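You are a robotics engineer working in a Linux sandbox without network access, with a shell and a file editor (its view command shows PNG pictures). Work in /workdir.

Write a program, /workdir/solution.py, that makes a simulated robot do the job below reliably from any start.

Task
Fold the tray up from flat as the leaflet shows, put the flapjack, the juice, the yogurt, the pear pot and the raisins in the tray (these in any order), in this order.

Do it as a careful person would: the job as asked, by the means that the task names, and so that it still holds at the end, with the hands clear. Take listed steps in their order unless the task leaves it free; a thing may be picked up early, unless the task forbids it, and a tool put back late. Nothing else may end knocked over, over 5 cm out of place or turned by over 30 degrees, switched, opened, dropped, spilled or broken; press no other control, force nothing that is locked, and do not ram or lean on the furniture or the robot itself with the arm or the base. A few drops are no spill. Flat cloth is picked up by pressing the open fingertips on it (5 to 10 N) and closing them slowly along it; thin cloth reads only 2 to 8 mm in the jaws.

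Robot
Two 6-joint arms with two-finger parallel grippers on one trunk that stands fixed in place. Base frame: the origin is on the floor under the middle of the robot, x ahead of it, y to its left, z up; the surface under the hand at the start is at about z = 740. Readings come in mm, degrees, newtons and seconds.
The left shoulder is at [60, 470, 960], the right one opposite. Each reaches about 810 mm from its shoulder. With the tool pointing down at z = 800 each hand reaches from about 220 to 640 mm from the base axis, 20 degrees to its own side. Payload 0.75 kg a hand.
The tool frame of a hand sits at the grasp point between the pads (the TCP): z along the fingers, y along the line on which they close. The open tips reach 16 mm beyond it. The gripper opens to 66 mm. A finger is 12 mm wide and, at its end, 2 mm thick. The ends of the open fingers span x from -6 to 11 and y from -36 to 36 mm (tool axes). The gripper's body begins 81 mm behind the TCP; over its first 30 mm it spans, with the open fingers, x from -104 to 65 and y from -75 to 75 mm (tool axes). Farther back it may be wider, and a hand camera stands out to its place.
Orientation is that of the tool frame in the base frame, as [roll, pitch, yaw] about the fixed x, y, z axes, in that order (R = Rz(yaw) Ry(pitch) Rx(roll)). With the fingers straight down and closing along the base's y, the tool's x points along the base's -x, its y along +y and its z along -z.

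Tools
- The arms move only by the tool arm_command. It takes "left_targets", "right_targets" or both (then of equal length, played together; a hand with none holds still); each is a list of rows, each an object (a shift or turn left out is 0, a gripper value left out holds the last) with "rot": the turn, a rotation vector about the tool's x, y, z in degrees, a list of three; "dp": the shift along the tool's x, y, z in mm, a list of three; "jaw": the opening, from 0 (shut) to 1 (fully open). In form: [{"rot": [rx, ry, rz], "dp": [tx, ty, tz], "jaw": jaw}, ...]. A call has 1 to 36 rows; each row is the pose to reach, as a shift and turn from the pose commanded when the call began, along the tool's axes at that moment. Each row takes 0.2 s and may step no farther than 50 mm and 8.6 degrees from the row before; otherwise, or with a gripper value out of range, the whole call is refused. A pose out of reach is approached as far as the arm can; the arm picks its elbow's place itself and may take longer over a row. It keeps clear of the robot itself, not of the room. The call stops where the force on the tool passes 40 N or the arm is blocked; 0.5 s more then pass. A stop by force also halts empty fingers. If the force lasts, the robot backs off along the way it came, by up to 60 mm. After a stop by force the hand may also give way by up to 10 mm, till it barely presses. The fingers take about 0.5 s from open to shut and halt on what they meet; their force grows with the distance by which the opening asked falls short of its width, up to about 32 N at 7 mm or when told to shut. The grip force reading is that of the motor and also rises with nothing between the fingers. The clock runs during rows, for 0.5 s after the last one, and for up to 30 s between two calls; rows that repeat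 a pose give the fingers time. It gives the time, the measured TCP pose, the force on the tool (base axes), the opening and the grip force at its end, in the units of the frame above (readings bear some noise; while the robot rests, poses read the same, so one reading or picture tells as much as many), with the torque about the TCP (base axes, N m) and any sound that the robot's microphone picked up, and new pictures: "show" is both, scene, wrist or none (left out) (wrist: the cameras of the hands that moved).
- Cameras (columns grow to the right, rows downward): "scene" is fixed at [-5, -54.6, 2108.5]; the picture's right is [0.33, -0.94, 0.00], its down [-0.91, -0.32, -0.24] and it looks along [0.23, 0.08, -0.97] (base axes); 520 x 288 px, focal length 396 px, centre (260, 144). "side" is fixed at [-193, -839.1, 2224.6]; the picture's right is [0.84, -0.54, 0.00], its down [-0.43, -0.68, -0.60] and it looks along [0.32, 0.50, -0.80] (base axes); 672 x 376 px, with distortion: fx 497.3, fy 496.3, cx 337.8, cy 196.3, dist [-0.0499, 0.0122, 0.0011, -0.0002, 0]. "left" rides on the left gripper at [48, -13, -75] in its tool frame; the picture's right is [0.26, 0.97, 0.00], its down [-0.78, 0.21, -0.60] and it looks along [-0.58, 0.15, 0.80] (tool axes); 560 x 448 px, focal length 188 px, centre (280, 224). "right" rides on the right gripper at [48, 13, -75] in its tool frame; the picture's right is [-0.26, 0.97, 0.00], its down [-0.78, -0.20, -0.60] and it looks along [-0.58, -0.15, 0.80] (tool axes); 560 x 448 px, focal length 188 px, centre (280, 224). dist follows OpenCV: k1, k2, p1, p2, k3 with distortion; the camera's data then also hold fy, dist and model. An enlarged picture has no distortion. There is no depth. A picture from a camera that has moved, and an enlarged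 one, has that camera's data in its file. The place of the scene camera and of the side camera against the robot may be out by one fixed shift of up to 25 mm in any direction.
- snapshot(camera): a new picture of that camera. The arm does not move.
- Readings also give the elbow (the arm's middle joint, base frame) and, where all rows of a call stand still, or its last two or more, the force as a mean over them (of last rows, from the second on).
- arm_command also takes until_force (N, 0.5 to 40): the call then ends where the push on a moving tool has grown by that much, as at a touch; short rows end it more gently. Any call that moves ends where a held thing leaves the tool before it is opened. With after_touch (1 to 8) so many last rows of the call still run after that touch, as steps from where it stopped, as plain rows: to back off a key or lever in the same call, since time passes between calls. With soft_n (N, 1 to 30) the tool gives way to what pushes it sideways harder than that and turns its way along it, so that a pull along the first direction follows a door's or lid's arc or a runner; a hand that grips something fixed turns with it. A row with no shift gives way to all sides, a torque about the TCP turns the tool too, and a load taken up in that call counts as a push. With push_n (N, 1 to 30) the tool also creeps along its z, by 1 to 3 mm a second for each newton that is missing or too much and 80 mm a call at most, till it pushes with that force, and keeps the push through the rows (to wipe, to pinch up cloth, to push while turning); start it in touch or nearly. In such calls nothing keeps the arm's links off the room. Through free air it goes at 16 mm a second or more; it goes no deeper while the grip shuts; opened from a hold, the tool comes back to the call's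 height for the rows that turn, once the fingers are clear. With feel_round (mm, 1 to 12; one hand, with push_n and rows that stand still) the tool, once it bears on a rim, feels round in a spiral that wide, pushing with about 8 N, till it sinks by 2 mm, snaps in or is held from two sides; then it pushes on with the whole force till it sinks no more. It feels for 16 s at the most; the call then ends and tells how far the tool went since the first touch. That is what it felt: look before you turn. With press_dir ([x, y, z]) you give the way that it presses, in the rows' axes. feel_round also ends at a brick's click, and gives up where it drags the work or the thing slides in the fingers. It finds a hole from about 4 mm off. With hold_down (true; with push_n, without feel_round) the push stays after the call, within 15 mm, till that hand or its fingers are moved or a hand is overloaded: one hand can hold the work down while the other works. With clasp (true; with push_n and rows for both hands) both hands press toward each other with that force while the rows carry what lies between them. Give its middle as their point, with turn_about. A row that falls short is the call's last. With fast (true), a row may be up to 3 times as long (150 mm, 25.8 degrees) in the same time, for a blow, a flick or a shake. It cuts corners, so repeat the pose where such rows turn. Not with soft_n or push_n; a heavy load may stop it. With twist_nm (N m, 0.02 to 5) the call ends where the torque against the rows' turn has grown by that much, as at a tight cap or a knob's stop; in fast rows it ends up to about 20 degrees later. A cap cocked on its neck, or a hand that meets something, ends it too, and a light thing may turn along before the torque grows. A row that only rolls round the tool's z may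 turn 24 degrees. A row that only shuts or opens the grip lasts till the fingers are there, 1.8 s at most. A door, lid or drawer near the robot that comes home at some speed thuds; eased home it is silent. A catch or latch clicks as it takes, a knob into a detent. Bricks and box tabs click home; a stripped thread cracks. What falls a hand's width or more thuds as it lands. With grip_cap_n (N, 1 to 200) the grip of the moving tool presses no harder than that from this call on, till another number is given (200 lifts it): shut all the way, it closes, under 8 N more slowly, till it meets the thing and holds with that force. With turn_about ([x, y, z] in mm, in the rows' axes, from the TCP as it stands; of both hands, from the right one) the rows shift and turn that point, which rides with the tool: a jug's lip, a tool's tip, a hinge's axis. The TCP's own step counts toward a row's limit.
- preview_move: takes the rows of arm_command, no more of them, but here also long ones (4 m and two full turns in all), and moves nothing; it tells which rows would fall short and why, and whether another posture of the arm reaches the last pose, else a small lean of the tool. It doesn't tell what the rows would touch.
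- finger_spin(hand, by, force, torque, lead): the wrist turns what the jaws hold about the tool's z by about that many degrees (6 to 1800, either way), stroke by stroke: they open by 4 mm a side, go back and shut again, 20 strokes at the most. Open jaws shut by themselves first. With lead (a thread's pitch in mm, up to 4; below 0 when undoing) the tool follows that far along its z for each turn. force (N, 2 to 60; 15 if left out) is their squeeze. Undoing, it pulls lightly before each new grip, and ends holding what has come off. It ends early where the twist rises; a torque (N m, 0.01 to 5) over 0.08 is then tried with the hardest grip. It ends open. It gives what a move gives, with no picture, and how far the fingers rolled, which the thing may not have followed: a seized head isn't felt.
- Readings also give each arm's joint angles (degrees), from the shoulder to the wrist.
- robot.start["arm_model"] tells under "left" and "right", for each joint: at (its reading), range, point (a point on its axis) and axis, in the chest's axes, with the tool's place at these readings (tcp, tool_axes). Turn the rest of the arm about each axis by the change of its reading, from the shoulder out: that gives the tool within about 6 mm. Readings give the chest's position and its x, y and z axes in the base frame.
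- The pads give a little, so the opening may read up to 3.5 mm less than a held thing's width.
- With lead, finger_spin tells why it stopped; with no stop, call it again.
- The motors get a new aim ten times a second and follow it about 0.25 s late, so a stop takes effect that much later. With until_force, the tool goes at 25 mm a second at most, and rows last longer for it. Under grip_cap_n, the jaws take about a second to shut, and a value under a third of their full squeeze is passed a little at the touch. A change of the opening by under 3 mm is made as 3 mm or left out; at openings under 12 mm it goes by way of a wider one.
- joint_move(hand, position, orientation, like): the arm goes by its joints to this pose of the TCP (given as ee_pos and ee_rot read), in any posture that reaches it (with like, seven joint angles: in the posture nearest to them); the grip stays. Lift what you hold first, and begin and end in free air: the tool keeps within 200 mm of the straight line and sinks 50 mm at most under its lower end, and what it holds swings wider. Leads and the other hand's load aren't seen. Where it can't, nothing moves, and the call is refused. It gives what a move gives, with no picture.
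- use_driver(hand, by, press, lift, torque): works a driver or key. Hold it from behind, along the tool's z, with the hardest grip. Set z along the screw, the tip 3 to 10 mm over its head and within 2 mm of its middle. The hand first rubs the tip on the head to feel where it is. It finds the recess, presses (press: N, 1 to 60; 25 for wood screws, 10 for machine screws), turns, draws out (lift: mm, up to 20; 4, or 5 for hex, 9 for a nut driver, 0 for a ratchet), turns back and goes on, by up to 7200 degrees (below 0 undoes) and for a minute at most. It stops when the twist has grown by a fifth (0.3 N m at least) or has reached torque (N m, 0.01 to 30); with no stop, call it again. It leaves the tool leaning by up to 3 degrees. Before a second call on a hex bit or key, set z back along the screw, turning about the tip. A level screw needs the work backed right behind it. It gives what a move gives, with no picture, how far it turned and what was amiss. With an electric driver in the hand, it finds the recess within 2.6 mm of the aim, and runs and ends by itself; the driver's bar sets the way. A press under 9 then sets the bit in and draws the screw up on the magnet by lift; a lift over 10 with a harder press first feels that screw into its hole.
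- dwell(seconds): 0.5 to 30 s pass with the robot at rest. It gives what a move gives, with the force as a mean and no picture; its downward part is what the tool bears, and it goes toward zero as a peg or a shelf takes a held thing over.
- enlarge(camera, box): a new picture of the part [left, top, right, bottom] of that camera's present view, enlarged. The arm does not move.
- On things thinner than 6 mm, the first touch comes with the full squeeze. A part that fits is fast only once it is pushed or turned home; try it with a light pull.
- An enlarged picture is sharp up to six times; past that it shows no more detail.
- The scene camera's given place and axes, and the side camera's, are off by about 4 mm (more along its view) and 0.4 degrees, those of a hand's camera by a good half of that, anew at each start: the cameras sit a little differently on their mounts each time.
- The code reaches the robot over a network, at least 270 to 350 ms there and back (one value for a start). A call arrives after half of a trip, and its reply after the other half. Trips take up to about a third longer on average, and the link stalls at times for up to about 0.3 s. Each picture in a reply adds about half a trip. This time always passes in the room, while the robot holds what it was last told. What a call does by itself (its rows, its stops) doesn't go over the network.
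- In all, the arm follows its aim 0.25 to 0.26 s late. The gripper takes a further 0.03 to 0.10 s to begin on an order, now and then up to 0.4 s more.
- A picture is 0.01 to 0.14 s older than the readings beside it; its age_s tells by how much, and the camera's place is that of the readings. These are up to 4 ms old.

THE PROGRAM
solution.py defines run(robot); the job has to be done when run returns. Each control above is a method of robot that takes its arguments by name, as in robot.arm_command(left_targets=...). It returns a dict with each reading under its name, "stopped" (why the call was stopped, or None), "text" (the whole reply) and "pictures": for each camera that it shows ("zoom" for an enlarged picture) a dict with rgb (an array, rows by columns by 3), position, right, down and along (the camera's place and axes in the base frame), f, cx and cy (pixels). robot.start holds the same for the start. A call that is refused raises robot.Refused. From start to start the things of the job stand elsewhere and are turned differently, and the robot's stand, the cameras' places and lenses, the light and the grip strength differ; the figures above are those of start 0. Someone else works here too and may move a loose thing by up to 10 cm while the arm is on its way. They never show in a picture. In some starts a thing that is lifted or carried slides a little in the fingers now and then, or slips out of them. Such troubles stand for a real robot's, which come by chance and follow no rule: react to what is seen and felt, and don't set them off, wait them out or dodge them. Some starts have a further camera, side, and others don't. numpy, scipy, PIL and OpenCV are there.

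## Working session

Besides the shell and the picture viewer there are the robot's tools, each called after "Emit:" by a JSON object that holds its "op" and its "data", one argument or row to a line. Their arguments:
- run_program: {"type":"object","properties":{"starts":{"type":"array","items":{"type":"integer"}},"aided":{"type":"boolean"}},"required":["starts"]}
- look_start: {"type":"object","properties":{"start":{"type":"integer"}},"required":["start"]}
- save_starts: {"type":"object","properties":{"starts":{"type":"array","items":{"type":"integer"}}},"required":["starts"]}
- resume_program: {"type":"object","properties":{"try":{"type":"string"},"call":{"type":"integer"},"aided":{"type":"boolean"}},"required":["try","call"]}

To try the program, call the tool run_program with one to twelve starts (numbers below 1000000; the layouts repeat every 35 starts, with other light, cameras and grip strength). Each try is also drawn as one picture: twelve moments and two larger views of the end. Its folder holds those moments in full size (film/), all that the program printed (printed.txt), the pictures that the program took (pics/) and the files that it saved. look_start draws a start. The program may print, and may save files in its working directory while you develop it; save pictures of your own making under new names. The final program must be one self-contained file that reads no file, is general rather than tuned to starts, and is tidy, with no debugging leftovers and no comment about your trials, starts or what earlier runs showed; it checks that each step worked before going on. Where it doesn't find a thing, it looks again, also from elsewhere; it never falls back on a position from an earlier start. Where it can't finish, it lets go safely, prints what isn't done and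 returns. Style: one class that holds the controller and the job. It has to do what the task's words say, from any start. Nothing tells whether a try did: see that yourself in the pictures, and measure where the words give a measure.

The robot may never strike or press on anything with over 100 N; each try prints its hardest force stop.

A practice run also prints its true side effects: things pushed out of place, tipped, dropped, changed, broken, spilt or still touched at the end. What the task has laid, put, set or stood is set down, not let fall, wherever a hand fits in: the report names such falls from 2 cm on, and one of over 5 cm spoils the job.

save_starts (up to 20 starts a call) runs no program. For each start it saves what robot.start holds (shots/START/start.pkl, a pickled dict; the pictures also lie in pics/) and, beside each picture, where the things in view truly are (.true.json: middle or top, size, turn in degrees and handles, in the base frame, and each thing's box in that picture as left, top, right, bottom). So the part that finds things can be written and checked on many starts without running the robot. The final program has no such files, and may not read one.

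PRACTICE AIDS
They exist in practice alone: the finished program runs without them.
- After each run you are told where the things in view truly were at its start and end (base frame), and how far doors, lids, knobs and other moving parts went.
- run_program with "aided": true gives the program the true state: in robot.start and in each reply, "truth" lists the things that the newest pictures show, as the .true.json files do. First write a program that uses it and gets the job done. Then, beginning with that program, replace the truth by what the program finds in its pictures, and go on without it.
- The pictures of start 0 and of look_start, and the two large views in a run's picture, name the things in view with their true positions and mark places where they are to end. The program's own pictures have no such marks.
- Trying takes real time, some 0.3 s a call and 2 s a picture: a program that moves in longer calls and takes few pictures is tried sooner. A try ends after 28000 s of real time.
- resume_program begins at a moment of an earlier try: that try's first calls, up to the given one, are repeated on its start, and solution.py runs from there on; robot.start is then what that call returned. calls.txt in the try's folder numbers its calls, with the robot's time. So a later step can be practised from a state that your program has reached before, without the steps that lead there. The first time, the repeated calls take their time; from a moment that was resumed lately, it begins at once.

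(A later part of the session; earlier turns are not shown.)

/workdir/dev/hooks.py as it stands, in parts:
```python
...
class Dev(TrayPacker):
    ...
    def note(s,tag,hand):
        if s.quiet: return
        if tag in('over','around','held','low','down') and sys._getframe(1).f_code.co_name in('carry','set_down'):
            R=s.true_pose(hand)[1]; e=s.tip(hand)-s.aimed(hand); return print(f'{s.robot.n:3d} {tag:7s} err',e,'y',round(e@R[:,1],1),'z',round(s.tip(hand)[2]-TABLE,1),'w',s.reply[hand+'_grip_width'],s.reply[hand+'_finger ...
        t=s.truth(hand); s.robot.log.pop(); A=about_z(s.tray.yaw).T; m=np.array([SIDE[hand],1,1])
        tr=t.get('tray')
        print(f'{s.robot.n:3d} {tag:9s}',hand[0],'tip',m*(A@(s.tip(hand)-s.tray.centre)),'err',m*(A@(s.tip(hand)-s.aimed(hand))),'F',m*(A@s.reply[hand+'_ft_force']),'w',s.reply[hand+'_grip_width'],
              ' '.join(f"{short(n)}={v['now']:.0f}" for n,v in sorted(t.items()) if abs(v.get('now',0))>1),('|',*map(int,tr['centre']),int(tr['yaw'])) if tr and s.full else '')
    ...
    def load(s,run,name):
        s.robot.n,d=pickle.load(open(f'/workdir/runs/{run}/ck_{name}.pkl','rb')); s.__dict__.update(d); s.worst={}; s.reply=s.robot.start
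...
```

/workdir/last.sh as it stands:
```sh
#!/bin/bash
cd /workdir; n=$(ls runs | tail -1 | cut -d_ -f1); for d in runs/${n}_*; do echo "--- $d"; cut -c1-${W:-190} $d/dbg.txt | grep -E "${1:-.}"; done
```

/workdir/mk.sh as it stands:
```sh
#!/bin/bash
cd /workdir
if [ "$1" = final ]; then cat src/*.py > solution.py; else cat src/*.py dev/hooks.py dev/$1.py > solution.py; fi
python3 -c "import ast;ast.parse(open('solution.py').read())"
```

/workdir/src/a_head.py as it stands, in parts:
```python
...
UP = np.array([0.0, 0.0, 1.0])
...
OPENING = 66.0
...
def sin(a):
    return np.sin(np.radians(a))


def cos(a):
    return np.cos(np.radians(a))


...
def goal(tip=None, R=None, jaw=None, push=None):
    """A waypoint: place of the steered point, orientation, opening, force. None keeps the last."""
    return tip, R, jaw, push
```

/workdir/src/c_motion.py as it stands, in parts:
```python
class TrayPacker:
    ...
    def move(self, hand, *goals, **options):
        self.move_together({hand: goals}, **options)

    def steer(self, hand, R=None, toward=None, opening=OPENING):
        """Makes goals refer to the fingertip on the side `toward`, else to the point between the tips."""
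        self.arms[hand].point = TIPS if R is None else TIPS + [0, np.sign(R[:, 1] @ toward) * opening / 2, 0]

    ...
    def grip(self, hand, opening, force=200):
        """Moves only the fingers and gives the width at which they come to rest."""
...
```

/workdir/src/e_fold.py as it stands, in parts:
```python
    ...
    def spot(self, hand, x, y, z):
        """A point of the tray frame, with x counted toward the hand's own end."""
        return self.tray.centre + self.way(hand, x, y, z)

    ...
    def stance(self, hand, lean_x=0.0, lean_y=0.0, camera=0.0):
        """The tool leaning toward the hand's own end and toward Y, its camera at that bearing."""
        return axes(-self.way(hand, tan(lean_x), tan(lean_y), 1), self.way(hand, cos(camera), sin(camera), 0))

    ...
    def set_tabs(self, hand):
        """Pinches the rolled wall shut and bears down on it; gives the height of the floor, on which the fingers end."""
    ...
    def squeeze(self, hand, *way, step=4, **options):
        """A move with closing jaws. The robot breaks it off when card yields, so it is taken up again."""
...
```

View /workdir/v/a.png

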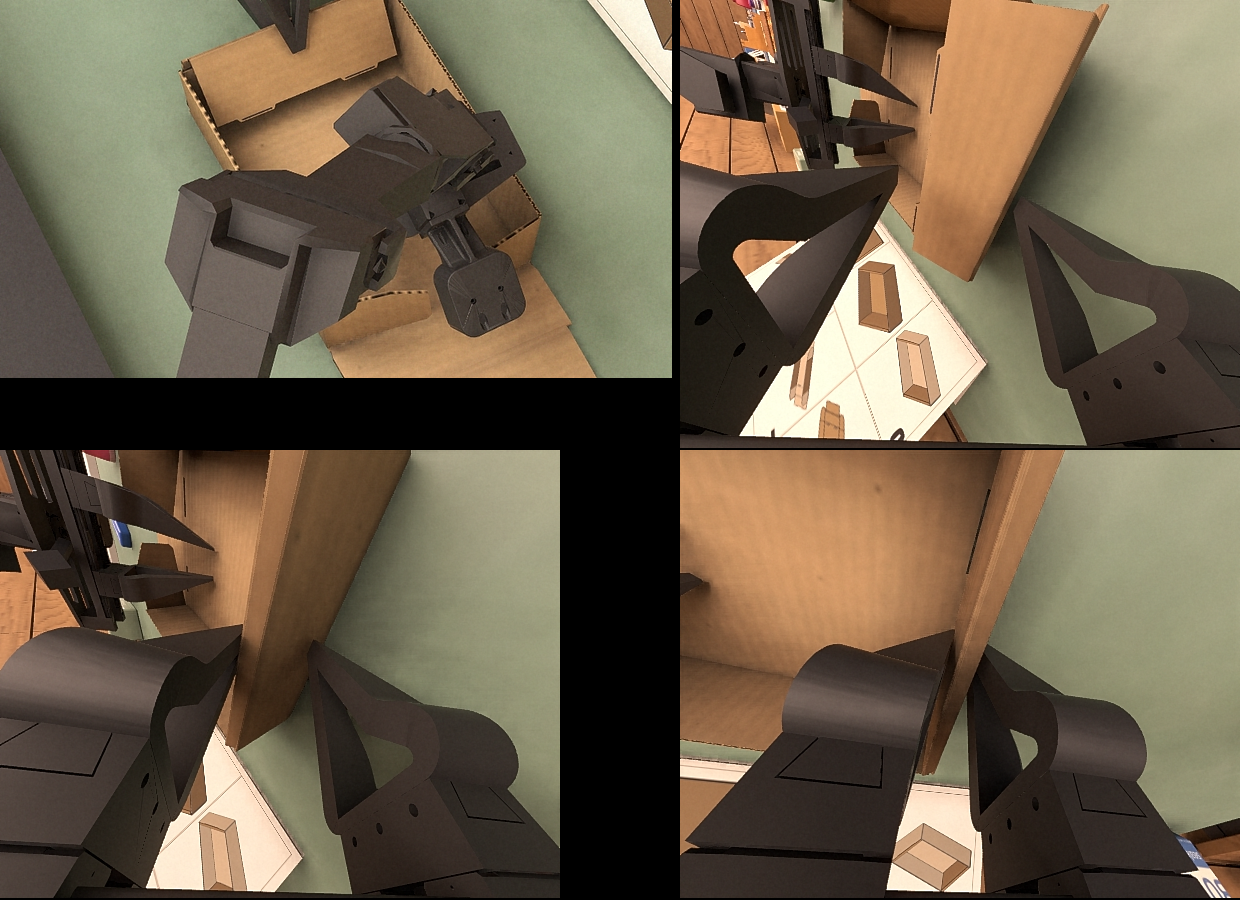

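```bash
cd /workdir && grep -E "BLANK|INSPECT" runs/059_start7/dbg.txt | head -24 | cut -c1-130; cat > dev/k3.py <<'E'
def roll(self,hand):
    def inner_tip(x, z, lean, opening=OPENING, force=0):
        R = self.stance(hand, lean, 0, -90)
        return goal(self.spot(hand, x + opening / 2 * cos(lean), 0, z - opening / 2 * sin(lean)), R, opening, -force * UP)
    self.steer(hand)
    self.move(hand, inner_tip(205, 125, 50), inner_tip(195, 66, 50), free=True)
    self.move(hand, inner_tip(155, 64, 50), inner_tip(132, 74, 50), inner_tip(112, 79, 50), step=15); self.note('appr',hand)
    self.squeeze(hand, *(inner_tip(*p) for p in [(97,80,45),(84,70,35),(86,52,20)]), step=7, angle=4); self.note('mid',hand)
    self.squeeze(hand, *(inner_tip(*p) for p in [(90,48,0,40)]), step=7, angle=4); self.note('mid',hand)
    self.grip(hand,0,15); self.note('grip',hand)
    for z,f in((47,12),(45,22),(42,28),(38,30),(30,30)):
        self.squeeze(hand,goal(self.spot(hand,109.8,0,z),jaw=0,push=-f*UP),goal()); self.note('wipe',hand)
def exp(j):
    j.load('059_start7','369'); hand='left'; self=j; j.full=True
    roll(j,hand)
E
./mk.sh k3
```

```text
BLANK left meant [389.3 -93.2 -90. ] seen [371.5 -84.8] -94.0 [379.0, -80.0, 742.0] 87.0 t 169.5
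BLANK left meant [398. -45. -94.] seen [398.3 -41. ] -94.7 [405.0, -36.0, 741.0] 86.0 t 188.9
BLANK left meant [391.9 -40.7 -90. ] seen [390.3 -41.4] -90.3 [397.0, -36.0, 741.0] 90.0 t 204.0
BLANK right meant [398.  -45.  -90.3] seen [402.1 -45.1] -89.8 [409.0, -39.0, 741.0] 91.0 t 224.8
INSPECT right 137 [400.5 -43.4 -90.2] 0.74 [-2  1  1 -2  0 -1 -4] [407.0, -37.0] 91.0 [0 ? 0 0 0 0 ?] t 246.9
INSPECT right 150 [400.  -40.9 -89.4] 0.75 [-1  5  2 -2  0 -1 -3] [407.0, -34.0] 92.0 [0 ? 0 0 0 0 ?] t 273.8
INSPECT right 163 [400.3 -39.4 -88.8] 0.75 [ 0 18  1 -1  0  0 -2] [407.0, -33.0] 92.0 [1 ? 0 0 0 0 ?] t 300.6
INSPECT right 177 [399.2 -40.2 -89.4] 0.75 [13 19  2 -1  0  0 -3] [406.0, -34.0] 92.0 [14 ? 0 0 -0 0 ?] t 332.1
INSPECT right 195 [399.4 -40.5 -89.6] 0.63 [86 -9  2 -2  0 -1 -2] [406.0, -34.0] 91.0 [85 ? 0 0 -0 0 ?] t 382.6
INSPECT right 207 [399.1 -38.  -90. ] 0.62 [87 -9  3 -2  0 -1 -1] [404.0, -31.0] 91.0 [85 -9 0 ? 0 0 ?] t 406.4
INSPECT right 220 [398.3 -34.6 -90.1] 0.59 [87 -9  0 18  0 -1 -1] [404.0, -28.0] 91.0 [85 -9 -0 ? 0 0 ?] t 433.5
INSPECT right 234 [399.7 -34.3 -89.9] 0.61 [87 -9 21 20 -1 -1 -1] [405.0, -28.0] 91.0 [85 -8 22 ? -0 0 ?] t 465.2
INSPECT right 252 [399.1 -33.9 -88.8] 0.66 [ 85  -9  91 -27   1  -2  -3] [406.0, -27.0] 92.0 [85 -8 91 ? 0 0 ?] t 514.9
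INSPECT right 264 [399.1 -33.5 -88.8] 0.72 [ 73  83  91 -27   0  -1  -3] [406.0, -27.0] 92.0 [78 78 91 ? 0 0 ?] t 548.1
INSPECT right 276 [399.3 -33.3 -88.9] 0.69 [74 83 85 85  0  0 -2] [406.0, -27.0] 92.0 [77 78 86 79 0 ? ?] t 580.6
INSPECT left 288 [398.3 -34.4 -88.7] 0.76 [ 77 -10  86 -27   1  -2  -1] [405.0, -29.0] 92.0 [77 -9 86 ? 0 ? ?] t 606.4
INSPECT left 300 [398.1 -34.9 -88.7] 0.78 [ 79  84  86 -27   1  -1   0] [405.0, -29.0] 92.0 [78 78 86 ? 0 ? ?] t 639.5
INSPECT left 312 [398.1 -34.9 -88.7] 0.77 [78 84 84 84  1 -2 -1] [405.0, -29.0] 92.0 [78 78 84 80 ? ? ?] t 672.2
INSPECT left 325 [397.9 -36.8 -89. ] 0.78 [79 84 84 85  0 14  5] [404.0, -31.0] 92.0 [78 78 84 80 ? ? ?] t 698.4
INSPECT left 344 [398.  -37.6 -89.2] 0.75 [79 84 83 84 50 16 23] [405.0, -32.0] 91.0 [78 78 83 82 ? ? 18] t 736.1
INSPECT left 363 [398.2 -39.  -89.1] 0.77 [85 78 84 84 50 36 66] [405.0, -33.0] 91.0 [84 83 84 83 ? ? 69] t 773.9
INSPECT left 369 [398.2 -39.1 -89.1] 0.75 [85 84 84 84 50 36 66] [405.0, -33.0] 91.0 [84 83 84 83 ? ? 69] t 786.8
INSPECT left 388 [397.8 -38.9 -89.1] 0.75 [85 84 84 84 50 36 69] [404.0, -33.0] 91.0 [84 83 84 83 ? ? ?] t 824.5
INSPECT left 394 [397.8 -39.  -89.1] 0.76 [86 80 84 84 50 36 69] [404.0, -33.0] 91.0 [84 83 84 83 ? ? ?] t 837.2
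```

Emit:
{"op": "resume_program", "data": {
  "try": "059_start7",
  "call": 369,
  "aided": true
}}

```text
start 7: the program ran to its end; ended at 812 s after 19 calls; force stops 0; side effects: togo is still touched; togo right roll is still touched; togo right inner is still touched; picture: runs/064_start7/film.png
truly, at the start (base frame, mm): tray middle [423.0, -91.0, 741.0], turned 72.0 degrees; flapjack middle [472.0, -526.0, 751.0], turned -112.0 degrees; tray inside top [419.0, -90.0, 743.0], turned 72.0 degrees; juice middle [259.0, 2.0, 792.0], turned 63.0 degrees; yogurt middle [494.0, -342.0, 783.0], turned 45.0 degrees; pear pot middle [297.0, -388.0, 764.0], turned -168.0 degrees; raisins middle [246.0, 323.0, 776.0], turned 156.0 degrees; tray left inner wall middle [362.0, -281.0, 741.0], turned to 0.0 degrees (shut 90.0, open 0.0); tray left wall top middle [371.0, -253.0, 741.0], turned to 0.0 degrees (shut 90.0, open 0.0); tray back wall middle [324.0, -60.0, 741.0], turned to 0.0 degrees (shut 90.0, open 0.0); tray left front ear middle [476.0, -260.0, 741.0], turned to 0.0 degrees (shut 90.0, open 0.0); tray left outer wall middle [380.0, -225.0, 741.0], turned to 0.0 degrees (shut 90.0, open 0.0); tray right back ear middle [370.0, 77.0, 741.0], turned to 0.0 degrees (shut 90.0, open 0.0); tray right outer wall middle [465.0, 42.0, 741.0], turned to 0.0 degrees (shut 90.0, open 0.0); tray left back ear middle [282.0, -198.0, 741.0], turned to 0.0 degrees (shut 90.0, open 0.0); tray right wall top middle [474.0, 70.0, 741.0], turned to 0.0 degrees (shut 90.0, open 0.0)
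truly, at the end (base frame, mm): tray middle [403.0, -32.0, 741.0], turned 92.0 degrees; flapjack middle [472.0, -526.0, 751.0], turned -112.0 degrees; tray inside top [399.0, -32.0, 743.0], turned 92.0 degrees; juice middle [359.0, 383.0, 792.0], turned 63.0 degrees; yogurt middle [339.0, -516.0, 783.0], turned 46.0 degrees; pear pot middle [297.0, -388.0, 764.0], turned -168.0 degrees; raisins middle [246.0, 323.0, 776.0], turned 156.0 degrees; tray right outer wall middle [399.0, 98.0, 762.0], turned to 50.6 degrees (shut 90.0, open 0.0); tray right wall top middle [399.0, 115.0, 786.0], turned to 34.7 degrees (shut 90.0, open 0.0); tray right inner wall middle [400.0, 90.0, 795.0], turned to 82.7 degrees (shut 90.0, open 0.0); tray right back ear middle [355.0, 80.0, 770.0], turned to 83.3 degrees (shut 90.0, open 0.0); tray right front ear middle [445.0, 83.0, 770.0], turned to 83.3 degrees (shut 90.0, open 0.0); tray front wall middle [482.0, -30.0, 768.0], turned to 84.7 degrees (shut 90.0, open 0.0); tray back wall middle [325.0, -35.0, 768.0], turned to 84.7 degrees (shut 90.0, open 0.0); tray left front ear middle [452.0, -148.0, 770.0], turned to 77.6 degrees (shut 90.0, open 0.0); tray left back ear middle [362.0, -150.0, 770.0], turned to 78.3 degrees (shut 90.0, open 0.0)
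truly, parts that move: tray left inner wall turns from 90 (shut) to 0 (open) degrees: 0 at the start, 0 to 0 on the way, 0 at the end; tray left wall top turns from 90 (shut) to 0 (open) degrees: 0 at the start, 0 to 0.2 on the way, 0.2 at the end; tray back wall turns from 90 (shut) to 0 (open) degrees: 0 at the start, 0 to 84.7 on the way, 84.7 at the end; tray left front ear turns from 90 (shut) to 0 (open) degrees: 0 at the start, 0 to 77.6 on the way, 77.6 at the end; tray left outer wall turns from 90 (shut) to 0 (open) degrees: 0 at the start, 0 to 0.1 on the way, 0.1 at the end; tray right back ear turns from 90 (shut) to 0 (open) degrees: 0 at the start, 0 to 86 on the way, 83.3 at the end; tray right outer wall turns from 90 (shut) to 0 (open) degrees: 0 at the start, 0 to 67.4 on the way, 50.6 at the end; tray left back ear turns from 90 (shut) to 0 (open) degrees: 0 at the start, 0 to 78.3 on the way, 78.3 at the end
```

```bash
cd /workdir; ./last.sh
```

```text
--- runs/064_start7
372 appr      l tip [133.9  -0.8  52.7] err [ 0.7 -0.8 -1. ] F [ 1.8 -3.1  2.6] w 65.9 bw=84 fw=84 lbe=78 lfe=78 rbe=83 rfe=83 riw=69 row=51 rwt=34 ('|', 404, -33, 741, 91)
374 mid       l tip [115.5  -2.   40.1] err [-1.5 -2.  -0.6] F [ 4.3 -4.6  1. ] w 65.9 bw=84 fw=84 lbe=78 lfe=78 rbe=83 rfe=83 riw=69 row=52 rwt=34 ('|', 404, -33, 741, 91)
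376 mid       l tip [111.8  -3.3  37.6] err [  1.8  -3.3 -10.4] F [ 4.1 -3.3 -6.4] w 47.7 bw=84 fw=82 lbe=78 lfe=78 rbe=86 rfe=86 riw=91 row=67 rwt=17 ('|', 404, -32, 741, 92)
378 grip      l tip [111.9  -3.4  37.6] err [  1.9  -3.4 -10.4] F [ 1.5 -0.6 -5.5] w 48.0 bw=84 fw=82 lbe=78 lfe=78 rbe=86 rfe=86 riw=91 row=67 rwt=18 ('|', 404, -32, 741, 92)
380 wipe      l tip [116.5  -3.5  34.9] err [  6.7  -3.5 -12.1] F [-4.9  7.7 10.9] w 48.0 bw=84 fw=83 lbe=78 lfe=78 rbe=85 rfe=84 riw=91 row=62 rwt=24 ('|', 404, -32, 741, 92)
382 wipe      l tip [116.8  -3.5  34. ] err [  7.   -3.5 -11. ] F [-1.2  3.8 17.5] w 48.0 bw=84 fw=83 lbe=78 lfe=78 rbe=85 rfe=84 riw=91 row=61 rwt=26 ('|', 404, -32, 741, 92)
384 wipe      l tip [128.9 -11.8   5. ] err [ 19.1 -11.8 -37. ] F [2.6 2.  2.8] w 40.3 bw=85 fw=85 lbe=78 lfe=78 rbe=83 rfe=83 riw=83 row=51 rwt=34 ('|', 403, -32, 741, 92)
386 wipe      l tip [129.1 -11.8   4.9] err [ 19.3 -11.8 -33.1] F [ 3.   1.9 12.8] w 40.3 bw=85 fw=85 lbe=78 lfe=78 rbe=83 rfe=83 riw=83 row=51 rwt=34 ('|', 403, -32, 741, 92)
388 wipe      l tip [128.9 -11.6   4.7] err [ 19.1 -11.6 -25.3] F [ 6.2 -0.3 24.8] w 40.3 bw=85 fw=85 lbe=78 lfe=78 rbe=83 rfe=83 riw=83 row=51 rwt=35 ('|', 403, -32, 741, 92)
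```

```bash
cd /workdir && cat > dev/k3.py <<'E'
def roll(self,hand,notes=True):
    def inner_tip(x, z, lean=50, opening=54):
        R = self.stance(hand, lean, 0, -90)
        return goal(self.spot(hand, x + opening / 2 * cos(lean), 0, z - opening / 2 * sin(lean)), R, opening)
    self.steer(hand)
    self.move(hand, inner_tip(205, 125), inner_tip(195, 62), free=True)
    self.move(hand, inner_tip(155, 60), inner_tip(134, 72), inner_tip(114, 77), step=15); self.note('appr',hand)
    self.squeeze(hand, *(inner_tip(*p) for p in [(99,79),(83,72),(76,56,40,54),(73,42,28,50),(74,30,14,44),(81,19,4,36),(88,11,0,30)]), step=7, angle=4); self.note('low',hand)
def exp(j):
    j.load('059_start7','369'); hand='left'; self=j; j.full=True
    roll(j,hand)
    self.squeeze(hand, goal(self.spot(hand, 108, 0, 12), jaw=17), goal(), goal()); self.note('17',hand)
    self.squeeze(hand, goal(self.spot(hand, 108, 0, 47), jaw=17), goal()); self.note('up',hand)
    self.grip(hand,0,15); self.note('grip',hand)
    for z,f in((47,12),(45,20),(42,24),(38,26),(30,26)):
        self.squeeze(hand,goal(self.spot(hand,109.8,0,z),jaw=0,push=-f*UP),goal()); self.note('wipe',hand)
E
./mk.sh k3
```

```text
(no output)
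```

Emit:
{"op": "resume_program", "data": {
  "try": "059_start7",
  "call": 369,
  "aided": true
}}

```text
start 7: the program ran to its end; ended at 821 s after 23 calls; force stops 0; side effects: togo is still touched; togo right side is still touched; togo right inner is still touched; picture: runs/065_start7/film.png
truly, at the start (base frame, mm): tray middle [423.0, -91.0, 741.0], turned 72.0 degrees; flapjack middle [472.0, -526.0, 751.0], turned -112.0 degrees; tray inside top [419.0, -90.0, 743.0], turned 72.0 degrees; juice middle [259.0, 2.0, 792.0], turned 63.0 degrees; yogurt middle [494.0, -342.0, 783.0], turned 45.0 degrees; pear pot middle [297.0, -388.0, 764.0], turned -168.0 degrees; raisins middle [246.0, 323.0, 776.0], turned 156.0 degrees; tray left inner wall middle [362.0, -281.0, 741.0], turned to 0.0 degrees (shut 90.0, open 0.0); tray left wall top middle [371.0, -253.0, 741.0], turned to 0.0 degrees (shut 90.0, open 0.0); tray back wall middle [324.0, -60.0, 741.0], turned to 0.0 degrees (shut 90.0, open 0.0); tray left front ear middle [476.0, -260.0, 741.0], turned to 0.0 degrees (shut 90.0, open 0.0); tray left outer wall middle [380.0, -225.0, 741.0], turned to 0.0 degrees (shut 90.0, open 0.0); tray right back ear middle [370.0, 77.0, 741.0], turned to 0.0 degrees (shut 90.0, open 0.0); tray right outer wall middle [465.0, 42.0, 741.0], turned to 0.0 degrees (shut 90.0, open 0.0); tray left back ear middle [282.0, -198.0, 741.0], turned to 0.0 degrees (shut 90.0, open 0.0); tray right wall top middle [474.0, 70.0, 741.0], turned to 0.0 degrees (shut 90.0, open 0.0)
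truly, at the end (base frame, mm): tray middle [404.0, -34.0, 741.0], turned 91.0 degrees; flapjack middle [472.0, -526.0, 751.0], turned -112.0 degrees; tray inside top [400.0, -34.0, 743.0], turned 91.0 degrees; juice middle [359.0, 383.0, 792.0], turned 63.0 degrees; yogurt middle [339.0, -516.0, 783.0], turned 46.0 degrees; pear pot middle [297.0, -388.0, 764.0], turned -168.0 degrees; raisins middle [246.0, 323.0, 776.0], turned 156.0 degrees; tray right wall top middle [401.0, 76.0, 796.0], turned to 60.8 degrees (shut 90.0, open 0.0); tray right inner wall middle [401.0, 73.0, 772.0], turned to 118.8 degrees (shut 90.0, open 0.0); tray right outer wall middle [401.0, 79.0, 768.0], turned to 90.5 degrees (shut 90.0, open 0.0); tray right front ear middle [446.0, 77.0, 770.0], turned to 90.0 degrees (shut 90.0, open 0.0); tray right back ear middle [356.0, 75.0, 770.0], turned to 90.0 degrees (shut 90.0, open 0.0); tray front wall middle [483.0, -32.0, 768.0], turned to 84.0 degrees (shut 90.0, open 0.0); tray left front ear middle [452.0, -150.0, 770.0], turned to 77.6 degrees (shut 90.0, open 0.0); tray back wall middle [324.0, -36.0, 768.0], turned to 84.2 degrees (shut 90.0, open 0.0); tray left back ear middle [361.0, -152.0, 770.0], turned to 78.3 degrees (shut 90.0, open 0.0)
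truly, parts that move: tray left inner wall turns from 90 (shut) to 0 (open) degrees: 0 at the start, 0 to 0 on the way, 0 at the end; tray left wall top turns from 90 (shut) to 0 (open) degrees: 0 at the start, 0 to 0.2 on the way, 0.2 at the end; tray back wall turns from 90 (shut) to 0 (open) degrees: 0 at the start, 0 to 84.2 on the way, 84.2 at the end; tray left front ear turns from 90 (shut) to 0 (open) degrees: 0 at the start, 0 to 77.6 on the way, 77.6 at the end; tray left outer wall turns from 90 (shut) to 0 (open) degrees: 0 at the start, 0 to 0.1 on the way, 0.1 at the end; tray right back ear turns from 90 (shut) to 0 (open) degrees: 0 at the start, 0 to 90 on the way, 90 at the end; tray right outer wall turns from 90 (shut) to 0 (open) degrees: 0 at the start, 0 to 90.5 on the way, 90.5 at the end; tray left back ear turns from 90 (shut) to 0 (open) degrees: 0 at the start, 0 to 78.3 on the way, 78.3 at the end
```

```bash
cd /workdir; ./last.sh
```

```text
--- runs/065_start7
372 appr      l tip [132.7  -2.   54.4] err [ 1.4 -2.  -1.9] F [ 1.9 -3.   2.4] w 53.8 bw=84 fw=84 lbe=78 lfe=78 rbe=83 rfe=83 riw=69 row=51 rwt=34 ('|', 404, -33, 741, 91)
374 low       l tip [102.2  -3.1  10.1] err [-0.8 -3.1 -0.9] F [ 4.5 -4.5  1.9] w 30.4 bw=84 fw=83 lbe=78 lfe=78 rbe=90 rfe=89 riw=108 row=89 rwt=47 ('|', 404, -33, 741, 91)
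   !! 375 stopped in row 4 (left hand): the held thing left the tool; the commanded pose is now the measured one
378 17        l tip [107.5  -3.6   9.3] err [-0.5 -3.6 -2.7] F [ 0.5  0.  -6. ] w 16.0 bw=84 fw=84 lbe=78 lfe=78 rbe=90 rfe=90 riw=119 row=90 rwt=52 ('|', 404, -33, 741, 91)
380 up        l tip [108.3  -1.6  43.8] err [ 0.3 -1.6 -3.2] F [ 0.7  0.5 -6.1] w 16.3 bw=84 fw=84 lbe=78 lfe=78 rbe=89 rfe=89 riw=108 row=88 rwt=44 ('|', 404, -34, 741, 91)
382 grip      l tip [109.2  -1.1  43.9] err [ 1.2 -1.1 -3.1] F [ 1.  -0.2 -1.3] w 9.9 bw=84 fw=84 lbe=78 lfe=78 rbe=90 rfe=90 riw=123 row=90 rwt=46 ('|', 404, -34, 742, 91)
384 wipe      l tip [110.   -1.   43.2] err [ 0.2 -1.  -3.8] F [-7.7  6.9  4.8] w 8.6 bw=84 fw=84 lbe=78 lfe=78 rbe=90 rfe=90 riw=122 row=90 rwt=53 ('|', 404, -34, 741, 91)
386 wipe      l tip [110.2  -1.1  42.4] err [ 0.4 -1.1 -2.6] F [-4.2  3.9 13. ] w 8.3 bw=84 fw=84 lbe=78 lfe=78 rbe=90 rfe=90 riw=120 row=90 rwt=58 ('|', 404, -34, 741, 91)
388 wipe      l tip [110.2  -1.   41.5] err [ 0.4 -1.  -0.5] F [-6.3  6.4 23.2] w 8.3 bw=84 fw=84 lbe=78 lfe=78 rbe=90 rfe=90 riw=119 row=90 rwt=60 ('|', 404, -34, 741, 91)
390 wipe      l tip [110.2  -1.1  41.4] err [ 0.4 -1.1  3.4] F [-2.9  3.4 22.6] w 8.3 bw=84 fw=84 lbe=78 lfe=78 rbe=90 rfe=90 riw=119 row=90 rwt=61 ('|', 404, -34, 741, 91)
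392 wipe      l tip [110.1  -1.   38.5] err [ 0.3 -1.   8.5] F [-0.3  0.3 26.1] w 8.6 bw=84 fw=84 lbe=78 lfe=78 rbe=90 rfe=90 riw=119 row=90 rwt=61 ('|', 404, -34, 741, 91)
```

```bash
cd /workdir && for r in 060 061 062; do echo $r; sed -E "s/ (lbe|lfe)=[0-9]+//g; s/\('.*//; s/err \[[^]]*\]//" runs/${r}_start7/dbg.txt | cut -c1-150; done
```

```text
060
347 (160, 76) l tip [180.3   1.1  50.6]  F [ 2.  -3.4  3.2] w 65.6 bw=83 fw=78 rbe=82 rfe=78 riw=18 row=49 rwt=21 
349 (135, 88) l tip [156.6   0.3  60.6]  F [ 0.7 -0.5 -3.3] w 65.6 bw=83 fw=78 rbe=85 rfe=82 riw=18 row=63 rwt=21 
351 (110, 95) l tip [133.3   0.2  67.5]  F [ 3.7 -2.9  2.5] w 65.6 bw=83 fw=78 rbe=87 rfe=86 riw=19 row=75 rwt=24 
353 (90, 92)  l tip [112.4   1.   64.7]  F [ 3.4 -4.   2.2] w 65.6 bw=83 fw=78 rbe=89 rfe=89 riw=20 row=86 rwt=25 
355 (75, 82)  l tip [98.1  0.8 55.2]  F [ 4.3 -3.9  2.6] w 65.6 bw=83 fw=78 rbe=90 rfe=93 riw=27 row=90 rwt=34 
357 (68, 68)  l tip [92.9  1.2 45.2]  F [ 4.2 -4.2  4.5] w 65.6 bw=83 fw=78 rbe=91 rfe=95 riw=35 row=91 rwt=45 
361 (67, 54)  l tip [93.   0.9 37.8]  F [ 4.  -1.6  4.2] w 59.2 bw=84 fw=80 rbe=91 rfe=94 riw=46 row=91 rwt=52 
363 (69, 42)  l tip [92.4  0.6 32.9]  F [ 3.4 -2.9  4.5] w 53.4 bw=84 fw=82 rbe=91 rfe=94 riw=50 row=90 rwt=62 
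367 (74, 30)  l tip [94.3  0.6 26.2]  F [ 3.5 -3.3  3.6] w 43.8 bw=84 fw=84 rbe=90 rfe=92 riw=55 row=90 rwt=74 
369 (82, 20)  l tip [99.2  0.3 19.2]  F [ 3.8 -3.9  3.3] w 36.5 bw=85 fw=85 rbe=89 rfe=89 riw=57 row=88 rwt=88 
371 (88, 11)  l tip [101.1  -0.4  10.9]  F [ 4.3 -3.2  2.6] w 30.4 bw=86 fw=86 rbe=90 rfe=90 riw=61 row=89 rwt=95 
061
348 low       l tip [101.3   0.   11.7]  F [ 4.3 -3.2  3. ] w 28.8 bw=84 fw=84 rbe=89 rfe=89 riw=80 row=88 rwt=77 
350 pinched   l tip [109.8   0.5  10.6]  F [-7.   4.3  0. ] w 8.3 bw=85 fw=85 rbe=90 rfe=90 riw=111 row=90 rwt=70 
352 down      l tip [109.9   0.6  10.5]  F [-5.4  4.4 24.5] w 8.3 bw=85 fw=85 rbe=90 rfe=90 riw=110 row=90 rwt=70 
354 floor     l tip [111.3  -1.8   3.3]  F [ 2.5 -3.4 22. ] w 9.0 bw=85 fw=85 rbe=90 rfe=90 riw=109 row=90 rwt=71 
INSPECT left 363 [398.  -37.4 -89. ] 0.77 [ 86 -94  84  84  51  35  67] [404.0, -31.0] 91.0 [84 83 85 83 ? ? 64] t 770.3
366 sq        l tip [77.6 76.  33.7]  F [-5.6  9.8  2.9] w 65.9 bw=85 fw=92 rbe=82 rfe=89 riw=64 row=46 rwt=39 
369 sq off    l tip [ 75.3  96.5 122.3]  F [ 0.2 -0.4 -3.7] w 65.9 bw=85 fw=86 rfe=83 riw=64 rwt=39 
372 sq        l tip [ 75.  -78.7  43.7]  F [ 6.7 -9.9  4.1] w 65.9 bw=92 fw=86 rbe=89 rfe=83 riw=64 row=46 rwt=39 
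375 sq off    l tip [ 73.2 -94.9 125.9]  F [ 0.2 -0.5 -3.6] w 65.9 bw=92 fw=86 rbe=89 riw=64 rwt=39 
INSPECT left 382 [396.8 -33.5 -88.8] 0.68 [87 76 91 81 50 39 64] [403.0, -31.0] 92.0 [86 83 92 89 ? ? ?] t 814.6
386 low       l tip [100.1  -2.8  10.8]  F [ 3.2 -3.7  1.3] w 31.4 bw=91 fw=85 rbe=90 rfe=89 riw=98 row=88 rwt=61 
388 pinched   l tip [106.5  -2.2   9.2]  F [-9.3  5.3  0.1] w 8.0 bw=91 fw=85 rbe=90 rfe=90 riw=113 row=90 rwt=67 
390 down      l tip [106.7  -2.1   9.1]  F [-5.4  6.  23.7] w 8.0 bw=91 fw=85 rbe=90 rfe=90 riw=113 row=90 rwt=67 
392 floor     l tip [107.   -4.4   3.2]  F [-9.   2.9 13.4] w 9.0 bw=91 fw=85 rbe=90 rfe=90 riw=112 row=90 rwt=68 
INSPECT left 401 [396.5 -37.4 -88.8] 0.78 [86 80 90 84 51 34 71] [403.0, -31.0] 92.0 [85 84 91 88 ? ? ?] t 851.6
062
348 low       l tip [101.1  -0.3  12.7]  F [ 4.1 -3.9  3.8] w 30.1 bw=86 fw=86 rbe=90 rfe=90 riw=56 row=90 rwt=98 
350 pinched   l tip [109.9  -0.   13.3]  F [ 4.3 -2.3  6.9] w 9.6 bw=86 fw=86 rbe=90 rfe=90 riw=110 row=90 rwt=70 
352 down      l tip [110.6   0.2  12.4]  F [-4.8  3.2 24.9] w 8.3 bw=86 fw=86 rbe=90 rfe=90 riw=102 row=90 rwt=78 
   !! 353 heard: click, click
354 floor     l tip [111.2  -2.8   3.3]  F [ 5.2 -5.7 22.7] w 9.0 bw=88 fw=88 rbe=90 rfe=90 riw=99 row=90 rwt=82 
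INSPECT left 363 [397.8 -37.6 -89.3] 0.76 [89 84 88 86 89 90 90] [404.0, -31.0] 91.0 [88 ? 88 ? 90 81 98] t 770.9
367 bite      l tip [104.2   1.6  31.9]  F [-0.7 -0.   1.9] w 33.3 bw=88 fw=88 rbe=90 rfe=90 riw=98 row=90 rwt=82 
369 press     l tip [105.    1.   28.4]  F [-6.3  2.7 16. ] w 35.5 bw=88 fw=88 rbe=90 rfe=90 riw=94 row=90 rwt=86 
373 low       l tip [101.9  -2.5   9.8]  F [ 6.3 -3.8  0.4] w 29.4 bw=88 fw=88 rbe=90 rfe=90 riw=94 row=90 rwt=86 
375 pinched   l tip [108.7  -0.7   8.5]  F [-7.1  5.5  0.2] w 8.3 bw=88 fw=88 rbe=90 rfe=90 riw=94 row=90 rwt=86 
377 down      l tip [108.8  -0.4   8.3]  F [-4.9  6.4 34.9] w 8.3 bw=88 fw=88 rbe=90 rfe=90 riw=94 row=90 rwt=87 
379 floor     l tip [109.2  -2.5   3.1]  F [ 2.7 -4.3 22.1] w 9.0 bw=88 fw=88 rbe=90 rfe=90 riw=93 row=90 rwt=87 
INSPECT left 388 [398.3 -39.6 -89.7] 0.76 [90 85 88 86 89 90 90] [405.0, -34.0] 91.0 [88 ? 88 ? 90 86 93] t 815.5
```

```bash
cd /workdir && python3 - <<'E'
s=open('dev/k3.py').read()
s=s[:s.index('def exp')]+'''def exp(j):
    j.load('059_start7','344'); hand='left'; self=j; j.full=False
    roll(j,hand); j.set_tabs(hand)
'''
open('dev/k3.py','w').write(s)
E
./mk.sh k3; for d in runs/05[2-9]_*; do echo -n "$d: "; grep -hE " (ear over|low|pinched|floor) .*bw=" $d/dbg.txt | sed -E "s/^ *[0-9]+ //; s/ tip.* w [0-9.]+//; s/ (l|r)(b|f)e=[-0-9]+//g; s/ (l|r)ow=[0-9]+//g; s/ +/ /g" | grep -E "^low.*(iw=[4-9][0-9]|iw=1[0-9][0-9])" | head -3 | tr '\n' ';'; echo; done
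```

```text
runs/052_start15: 
runs/052_start23: 
runs/052_start3: 
runs/053_start15: 
runs/054_start15: low l bw=86 fw=86 liw=57 lwt=98 ;
runs/054_start23: low l bw=86 fw=86 riw=59 rwt=98 ;
runs/054_start3: low l bw=86 fw=86 riw=55 rwt=98 ;
runs/055_start13: low l bw=86 fw=86 liw=58 lwt=98 ;
runs/055_start30: 
runs/055_start32: 
runs/056_start13: 
runs/057_start13: 
runs/058_start13: 
runs/059_start18: low l bw=83 fw=83 liw=109 lwt=43 ;low l bw=84 fw=84 liw=111 lwt=49 ;low l bw=86 fw=86 liw=114 lwt=40 ;
runs/059_start30: low l bw=83 fw=83 liw=94 lwt=64 ;low l bw=83 fw=83 liw=101 lwt=55 ;low l bw=83 fw=84 liw=101 lwt=55 ;
runs/059_start32: low l bw=86 fw=86 liw=56 lwt=98 ;
runs/059_start7: low l bw=83 fw=83 riw=103 rwt=52 ;low l bw=84 fw=83 riw=108 rwt=48 ;low l bw=84 fw=83 riw=107 rwt=47 ;
```

Emit:
{"op": "resume_program", "data": {
  "try": "059_start7",
  "call": 344,
  "aided": true
}}

```text
start 7: the program ran to its end; ended at 768 s after 16 calls; force stops 0; side effects: togo is still touched; picture: runs/066_start7/film.png
truly, at the start (base frame, mm): tray middle [423.0, -91.0, 741.0], turned 72.0 degrees; flapjack middle [472.0, -526.0, 751.0], turned -112.0 degrees; tray inside top [419.0, -90.0, 743.0], turned 72.0 degrees; juice middle [259.0, 2.0, 792.0], turned 63.0 degrees; yogurt middle [494.0, -342.0, 783.0], turned 45.0 degrees; pear pot middle [297.0, -388.0, 764.0], turned -168.0 degrees; raisins middle [246.0, 323.0, 776.0], turned 156.0 degrees; tray left inner wall middle [362.0, -281.0, 741.0], turned to 0.0 degrees (shut 90.0, open 0.0); tray left wall top middle [371.0, -253.0, 741.0], turned to 0.0 degrees (shut 90.0, open 0.0); tray back wall middle [324.0, -60.0, 741.0], turned to 0.0 degrees (shut 90.0, open 0.0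); tray left front ear middle [476.0, -260.0, 741.0], turned to 0.0 degrees (shut 90.0, open 0.0); tray left outer wall middle [380.0, -225.0, 741.0], turned to 0.0 degrees (shut 90.0, open 0.0); tray right back ear middle [370.0, 77.0, 741.0], turned to 0.0 degrees (shut 90.0, open 0.0); tray right outer wall middle [465.0, 42.0, 741.0], turned to 0.0 degrees (shut 90.0, open 0.0); tray left back ear middle [282.0, -198.0, 741.0], turned to 0.0 degrees (shut 90.0, open 0.0); tray right wall top middle [474.0, 70.0, 741.0], turned to 0.0 degrees (shut 90.0, open 0.0)
truly, at the end (base frame, mm): tray middle [402.0, -36.0, 741.0], turned 91.0 degrees; flapjack middle [472.0, -526.0, 751.0], turned -112.0 degrees; tray inside top [398.0, -36.0, 743.0], turned 91.0 degrees; juice middle [359.0, 383.0, 792.0], turned 63.0 degrees; yogurt middle [339.0, -516.0, 783.0], turned 46.0 degrees; pear pot middle [297.0, -388.0, 764.0], turned -168.0 degrees; raisins middle [246.0, 323.0, 776.0], turned 156.0 degrees; tray right inner wall middle [399.0, 87.0, 801.0], turned to 70.7 degrees (shut 90.0, open 0.0); tray right wall top middle [399.0, 111.0, 787.0], turned to 33.5 degrees (shut 90.0, open 0.0); tray right front ear middle [445.0, 79.0, 770.0], turned to 82.9 degrees (shut 90.0, open 0.0); tray right outer wall middle [399.0, 94.0, 762.0], turned to 51.6 degrees (shut 90.0, open 0.0); tray front wall middle [482.0, -34.0, 768.0], turned to 84.0 degrees (shut 90.0, open 0.0); tray left front ear middle [451.0, -152.0, 770.0], turned to 77.6 degrees (shut 90.0, open 0.0); tray right back ear middle [354.0, 77.0, 770.0], turned to 82.9 degrees (shut 90.0, open 0.0); tray left back ear middle [360.0, -154.0, 770.0], turned to 78.3 degrees (shut 90.0, open 0.0); tray back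 wall middle [323.0, -38.0, 768.0], turned to 84.0 degrees (shut 90.0, open 0.0)
truly, parts that move: tray left inner wall turns from 90 (shut) to 0 (open) degrees: 0 at the start, 0 to 0 on the way, -0 at the end; tray left wall top turns from 90 (shut) to 0 (open) degrees: 0 at the start, 0 to 0.2 on the way, 0.2 at the end; tray back wall turns from 90 (shut) to 0 (open) degrees: 0 at the start, 0 to 84 on the way, 84 at the end; tray left front ear turns from 90 (shut) to 0 (open) degrees: 0 at the start, 0 to 77.7 on the way, 77.6 at the end; tray left outer wall turns from 90 (shut) to 0 (open) degrees: 0 at the start, 0 to 0.1 on the way, 0.1 at the end; tray right back ear turns from 90 (shut) to 0 (open) degrees: 0 at the start, 0 to 90 on the way, 82.9 at the end; tray right outer wall turns from 90 (shut) to 0 (open) degrees: 0 at the start, 0 to 90.6 on the way, 51.6 at the end; tray left back ear turns from 90 (shut) to 0 (open) degrees: 0 at the start, 0 to 78.4 on the way, 78.3 at the end
```

```bash
cd /workdir; ./last.sh
```

```text
--- runs/066_start7
347 appr      l tip [132.9   0.7  55.5] err [ 1.5  0.7 -0.8] F [ 2.9 -3.   2.5] w 55.4 bw=83 fw=78 lbe=78 lfe=78 rbe=88 rfe=87 riw=18 row=80 rwt=22 
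   !! 348 stopped in row 21 (left hand): the held thing left the tool; the commanded pose is now the measured one
   !! 350 stopped in row 3 (left hand): the held thing left the tool; the commanded pose is now the measured one
353 low       l tip [99.5  0.2 18.5] err [-3.5  0.2  7.5] F [ 6.9 -6.2  0. ] w 27.5 bw=83 fw=83 lbe=78 lfe=78 rbe=90 rfe=90 riw=115 row=89 rwt=35 
355 pinched   l tip [106.3   2.2  18.8] err [-3.5  2.2  6.8] F [-7.4  5.3 -1.7] w 8.3 bw=84 fw=84 lbe=78 lfe=78 rbe=90 rfe=90 riw=122 row=91 rwt=57 
357 down      l tip [106.9   1.3  18.4] err [ 0.6 -0.9 -0.4] F [-5.5  4.4 14.1] w 8.0 bw=84 fw=84 lbe=78 lfe=78 rbe=90 rfe=90 riw=121 row=90 rwt=59 
359 floor     l tip [107.   -0.7   5.2] err [-2.8 -0.7  1.2] F [-8.6  5.7 14. ] w 9.0 bw=84 fw=84 lbe=78 lfe=78 rbe=90 rfe=90 riw=119 row=90 rwt=61 
```

```bash
cd /workdir && for d in runs/04[0-9]_* runs/05[2-9]_*; do o=$(grep -hE " over +[lr] tip" $d/dbg.txt | grep -v "ear over" | sed -E "s/.*tip (\[[^]]*\]).* F (\[[^]]*\]).* w [0-9.]+/\1/; s/ (l|r)(b|f)e=[-0-9]+//g; s/ +/ /g" | tr '\n' ';'); [ -n "$o" ] && echo "$d $o" $(grep -hE "ear over" $d/dbg.txt | sed -E "s/.* w [0-9.]+//; s/ (l|r)(b|f)e=[-0-9]+//g" | tr '\n' ';') "=>" $(grep -hE " under " $d/dbg.txt | head -1| sed -E "s/.* w [0-9.]+//; s/ (l|r)(b|f)e=[-0-9]+//g"); done | cut -c1-260; diff <(sed -n '/def fold_ear/,/def raise_end/p' dev/src_bak_054/e_fold.py) /dev/null; grep -h -A1 "over " runs/059*/dbg.txt | grep INSPECT | cut -c1-140 | head -30
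```

```text
runs/048_start27 [96. 49.8 30. ] bw=137 ([401.0, -40.0, 741.0], -88.0, 0);[ 93. -47.6 25.8] bw=82 fw=145 ([400.0, -35.0, 741.0], -88.0, 0); bw=81 fw=88 ([400.0, -35.0, 741.0], -88.0, 0); bw=78 fw=88 ([400.0, -35.0, 741.0], -88.0, 0); bw=82 fw=85 ([399.0, -39.0
runs/054_start15 [94.8 43.4 30.3] bw=142 ;[ 93. -46.8 25.7] bw=86 fw=147 ; bw=86 fw=90 ; bw=83 fw=92 ; bw=86 fw=87 ; bw=83 fw=91 ; => bw=83 fw=89 liw=9 lwt=8
runs/054_start23 [94.4 44.3 28.4] fw=144 ;[ 93.5 -47.2 23.3] bw=147 fw=86 ; bw=91 fw=86 ; bw=91 fw=83 ; bw=88 fw=86 ; bw=91 fw=83 ; => bw=89 fw=83 riw=4 rwt=15
runs/054_start3 [93.2 42.4 26.5] fw=143 ;[ 93.1 -46. 23.4] bw=148 fw=85 ; bw=91 fw=85 ; bw=91 fw=82 ; bw=86 fw=86 ; bw=92 fw=82 ; => bw=89 fw=82 riw=9 rwt=9
runs/055_start13 [95.1 46.8 28.3] bw=143 ;[ 92.2 -46.7 25.3] bw=86 fw=148 ; bw=86 fw=90 ; bw=82 fw=91 riw=1 ; bw=86 fw=88 ; bw=83 fw=91 ; => bw=83 fw=89 liw=6 lwt=13
runs/059_start18 [95.4 46.2 28.4] bw=143 ;[ 94.5 -46.8 24.7] bw=86 fw=147 ; bw=82 fw=91 ; bw=80 fw=86 ; bw=80 fw=86 ; bw=78 fw=83 ; => bw=78 fw=83 liw=11 lwt=7
runs/059_start30 [93.9 44.9 27.3] bw=144 ;[ 93.7 -46.8 24.3] bw=87 fw=147 ; bw=81 fw=90 ; bw=79 fw=85 ; bw=80 fw=85 ; bw=79 fw=83 ; => bw=79 fw=83 liw=4 lwt=15
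runs/059_start32 [94. 44. 27.2] bw=144 ;[ 93.2 -47.2 24. ] bw=86 fw=146 ; bw=80 fw=89 ; bw=79 fw=85 ; bw=77 fw=85 ; bw=77 fw=81 ; => bw=77 fw=81 liw=1 lwt=19
runs/059_start7 [93.9 44.4 27.6] fw=142 ;[ 93.4 -48.8 22.6] bw=147 fw=85 ; bw=91 fw=79 ; bw=86 fw=78 ; bw=86 fw=78 ; bw=84 fw=78 ; => bw=84 fw=78 riw=14 rwt=6
1,12d0
<     def fold_ear(self, hand, s):
<         """Sweeps the ear of a standing wall far enough round that it stays across the tray."""
<         def beside(a):
<             return goal(self.spot(hand, 110 + 52 * cos(a), s * (82 - 52 * sin(a)), 32))
<         self.steer(hand)
<         self.move(hand, goal(beside(-38)[0] + 70 * UP, self.stance(hand, 20), 0), beside(-38), free=True)
<         self.move(hand, *map(beside, np.linspace(-25, 130, 14)))
<         self.note("ear over", hand)
<         self.wait(2)
<         self.move(hand, *map(beside, np.linspace(120, 55, 6)), goal(beside(55)[0] + 70 * UP))
< 
<     def raise_end(self, hand):
INSPECT right 215 [399.2 -40.9 -90.6] 0.68 [ 86 -12   0   0   0   0   0] [394.0, -39.0] -90.0 [87 ? 0 0 -0 0 ?] t 406.2
INSPECT right 272 [400.1 -35.9 -90.3] 0.73 [ 85 -12  91 -26   1  -1  -1] [395.0, -34.0] -90.0 [86 -11 91 ? 0 0 ?] t 537.4
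INSPECT right 284 [400.1 -36.1 -90.4] 0.74 [ 79  84  91 -26   1  -2   0] [395.0, -34.0] -90.0 [80 79 91 ? 0 0 ?] t 570.0
INSPECT right 296 [400.5 -36.1 -90.4] 0.74 [76 84 86 84  1 -1  0] [394.0, -34.0] -90.0 [80 79 86 81 0 ? ?] t 602.2
INSPECT left 320 [398.  -37.  -90.2] 0.75 [ 79  84  86 -26  -1   0   1] [394.0, -36.0] -90.0 [78 78 86 ? 0 ? ?] t 660.6
INSPECT left 332 [397.8 -37.1 -90.3] 0.75 [78 84 83 85 -1  0  1] [393.0, -36.0] -90.0 [78 78 83 77 ? ? ?] t 692.7
INSPECT right 210 [387.3 -35.3 -95.1] 0.66 [ 89 -13   0   0  -1   0  -1] [393.0, -34.0] -95.0 [87 ? 0 0 0 0 ?] t 393.4
INSPECT right 267 [385.6 -30.6 -94.5] 0.69 [ 87 -13  90 -25   1  -1  -1] [393.0, -30.0] -95.0 [87 -12 90 ? 0 ? ?] t 521.5
INSPECT right 279 [385.5 -30.5 -94.5] 0.69 [ 75  84  90 -25   0  -1  -1] [393.0, -30.0] -95.0 [79 78 90 ? 0 ? ?] t 553.8
INSPECT right 291 [385.7 -30.5 -94.5] 0.69 [76 84 85 85  0 -1 -1] [392.0, -30.0] -95.0 [79 78 85 80 0 ? ?] t 585.6
INSPECT left 315 [384.  -32.2 -94.3] 0.67 [ 80  83  85 -25  -3   2   1] [392.0, -32.0] -95.0 [79 77 85 ? 0 ? ?] t 644.5
INSPECT left 327 [384.2 -32.4 -94.3] 0.68 [80 83 83 85 -2  1  0] [391.0, -32.0] -95.0 [79 77 83 78 ? ? ?] t 676.7
INSPECT right 209 [393.1 -39.5 -91.9] 0.66 [ 87 -10   1   1   0   1   0] [397.0, -42.0] -92.0 [87 ? 0 0 -0 0 ?] t 397.7
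INSPECT right 266 [394.2 -31.8 -92.2] 0.7 [ 86 -10  90 -21   2  -2  -1] [398.0, -34.0] -92.0 [86 -10 89 ? 0 ? ?] t 526.3
INSPECT right 278 [394.3 -31.6 -92.1] 0.74 [ 74  84  90 -21   1  -1  -1] [398.0, -34.0] -92.0 [79 78 89 ? 0 ? ?] t 558.4
INSPECT right 290 [394.1 -31.7 -92.1] 0.74 [75 83 85 84  0  0  0] [398.0, -34.0] -92.0 [79 78 85 80 0 ? ?] t 590.2
INSPECT left 314 [392.4 -31.4 -92. ] 0.77 [ 78  83  85 -20   0   0   0] [397.0, -36.0] -92.0 [77 78 85 ? 0 ? ?] t 648.6
INSPECT left 326 [392.1 -31.5 -92.1] 0.78 [78 84 81 84  0 -1 -1] [397.0, -36.0] -92.0 [77 78 81 76 ? ? ?] t 680.6
INSPECT right 195 [399.4 -40.5 -89.6] 0.63 [86 -9  2 -2  0 -1 -2] [406.0, -34.0] 91.0 [85 ? 0 0 -0 0 ?] t 382.6
INSPECT right 252 [399.1 -33.9 -88.8] 0.66 [ 85  -9  91 -27   1  -2  -3] [406.0, -27.0] 92.0 [85 -8 91 ? 0 0 ?] t 514.9
INSPECT right 264 [399.1 -33.5 -88.8] 0.72 [ 73  83  91 -27   0  -1  -3] [406.0, -27.0] 92.0 [78 78 91 ? 0 0 ?] t 548.1
INSPECT right 276 [399.3 -33.3 -88.9] 0.69 [74 83 85 85  0  0 -2] [406.0, -27.0] 92.0 [77 78 86 79 0 ? ?] t 580.6
INSPECT left 300 [398.1 -34.9 -88.7] 0.78 [ 79  84  86 -27   1  -1   0] [405.0, -29.0] 92.0 [78 78 86 ? 0 ? ?] t 639.5
INSPECT left 312 [398.1 -34.9 -88.7] 0.77 [78 84 84 84  1 -2 -1] [405.0, -29.0] 92.0 [78 78 84 80 ? ? ?] t 672.2grep: runs/040_start31/dbg.txt: No such file or directory
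grep: runs/041_start31/dbg.txt: No such file or directory
grep: runs/042_start31/dbg.txt: No such file or directory
grep: runs/043_start31/dbg.txt: No such file or directory
grep: runs/044_start31/dbg.txt: No such file or directory
grep: runs/045_start11/dbg.txt: No such file or directory
grep: runs/045_start27/dbg.txt: No such file or directory
grep: runs/045_start31/dbg.txt: No such file or directory
grep: runs/046_start11/dbg.txt: No such file or directory
grep: runs/046_start15/dbg.txt: No such file or directory
grep: runs/046_start23/dbg.txt: No such file or directory
grep: runs/046_start27/dbg.txt: No such file or directory
grep: runs/049_start27/dbg.txt: No such file or directory
```

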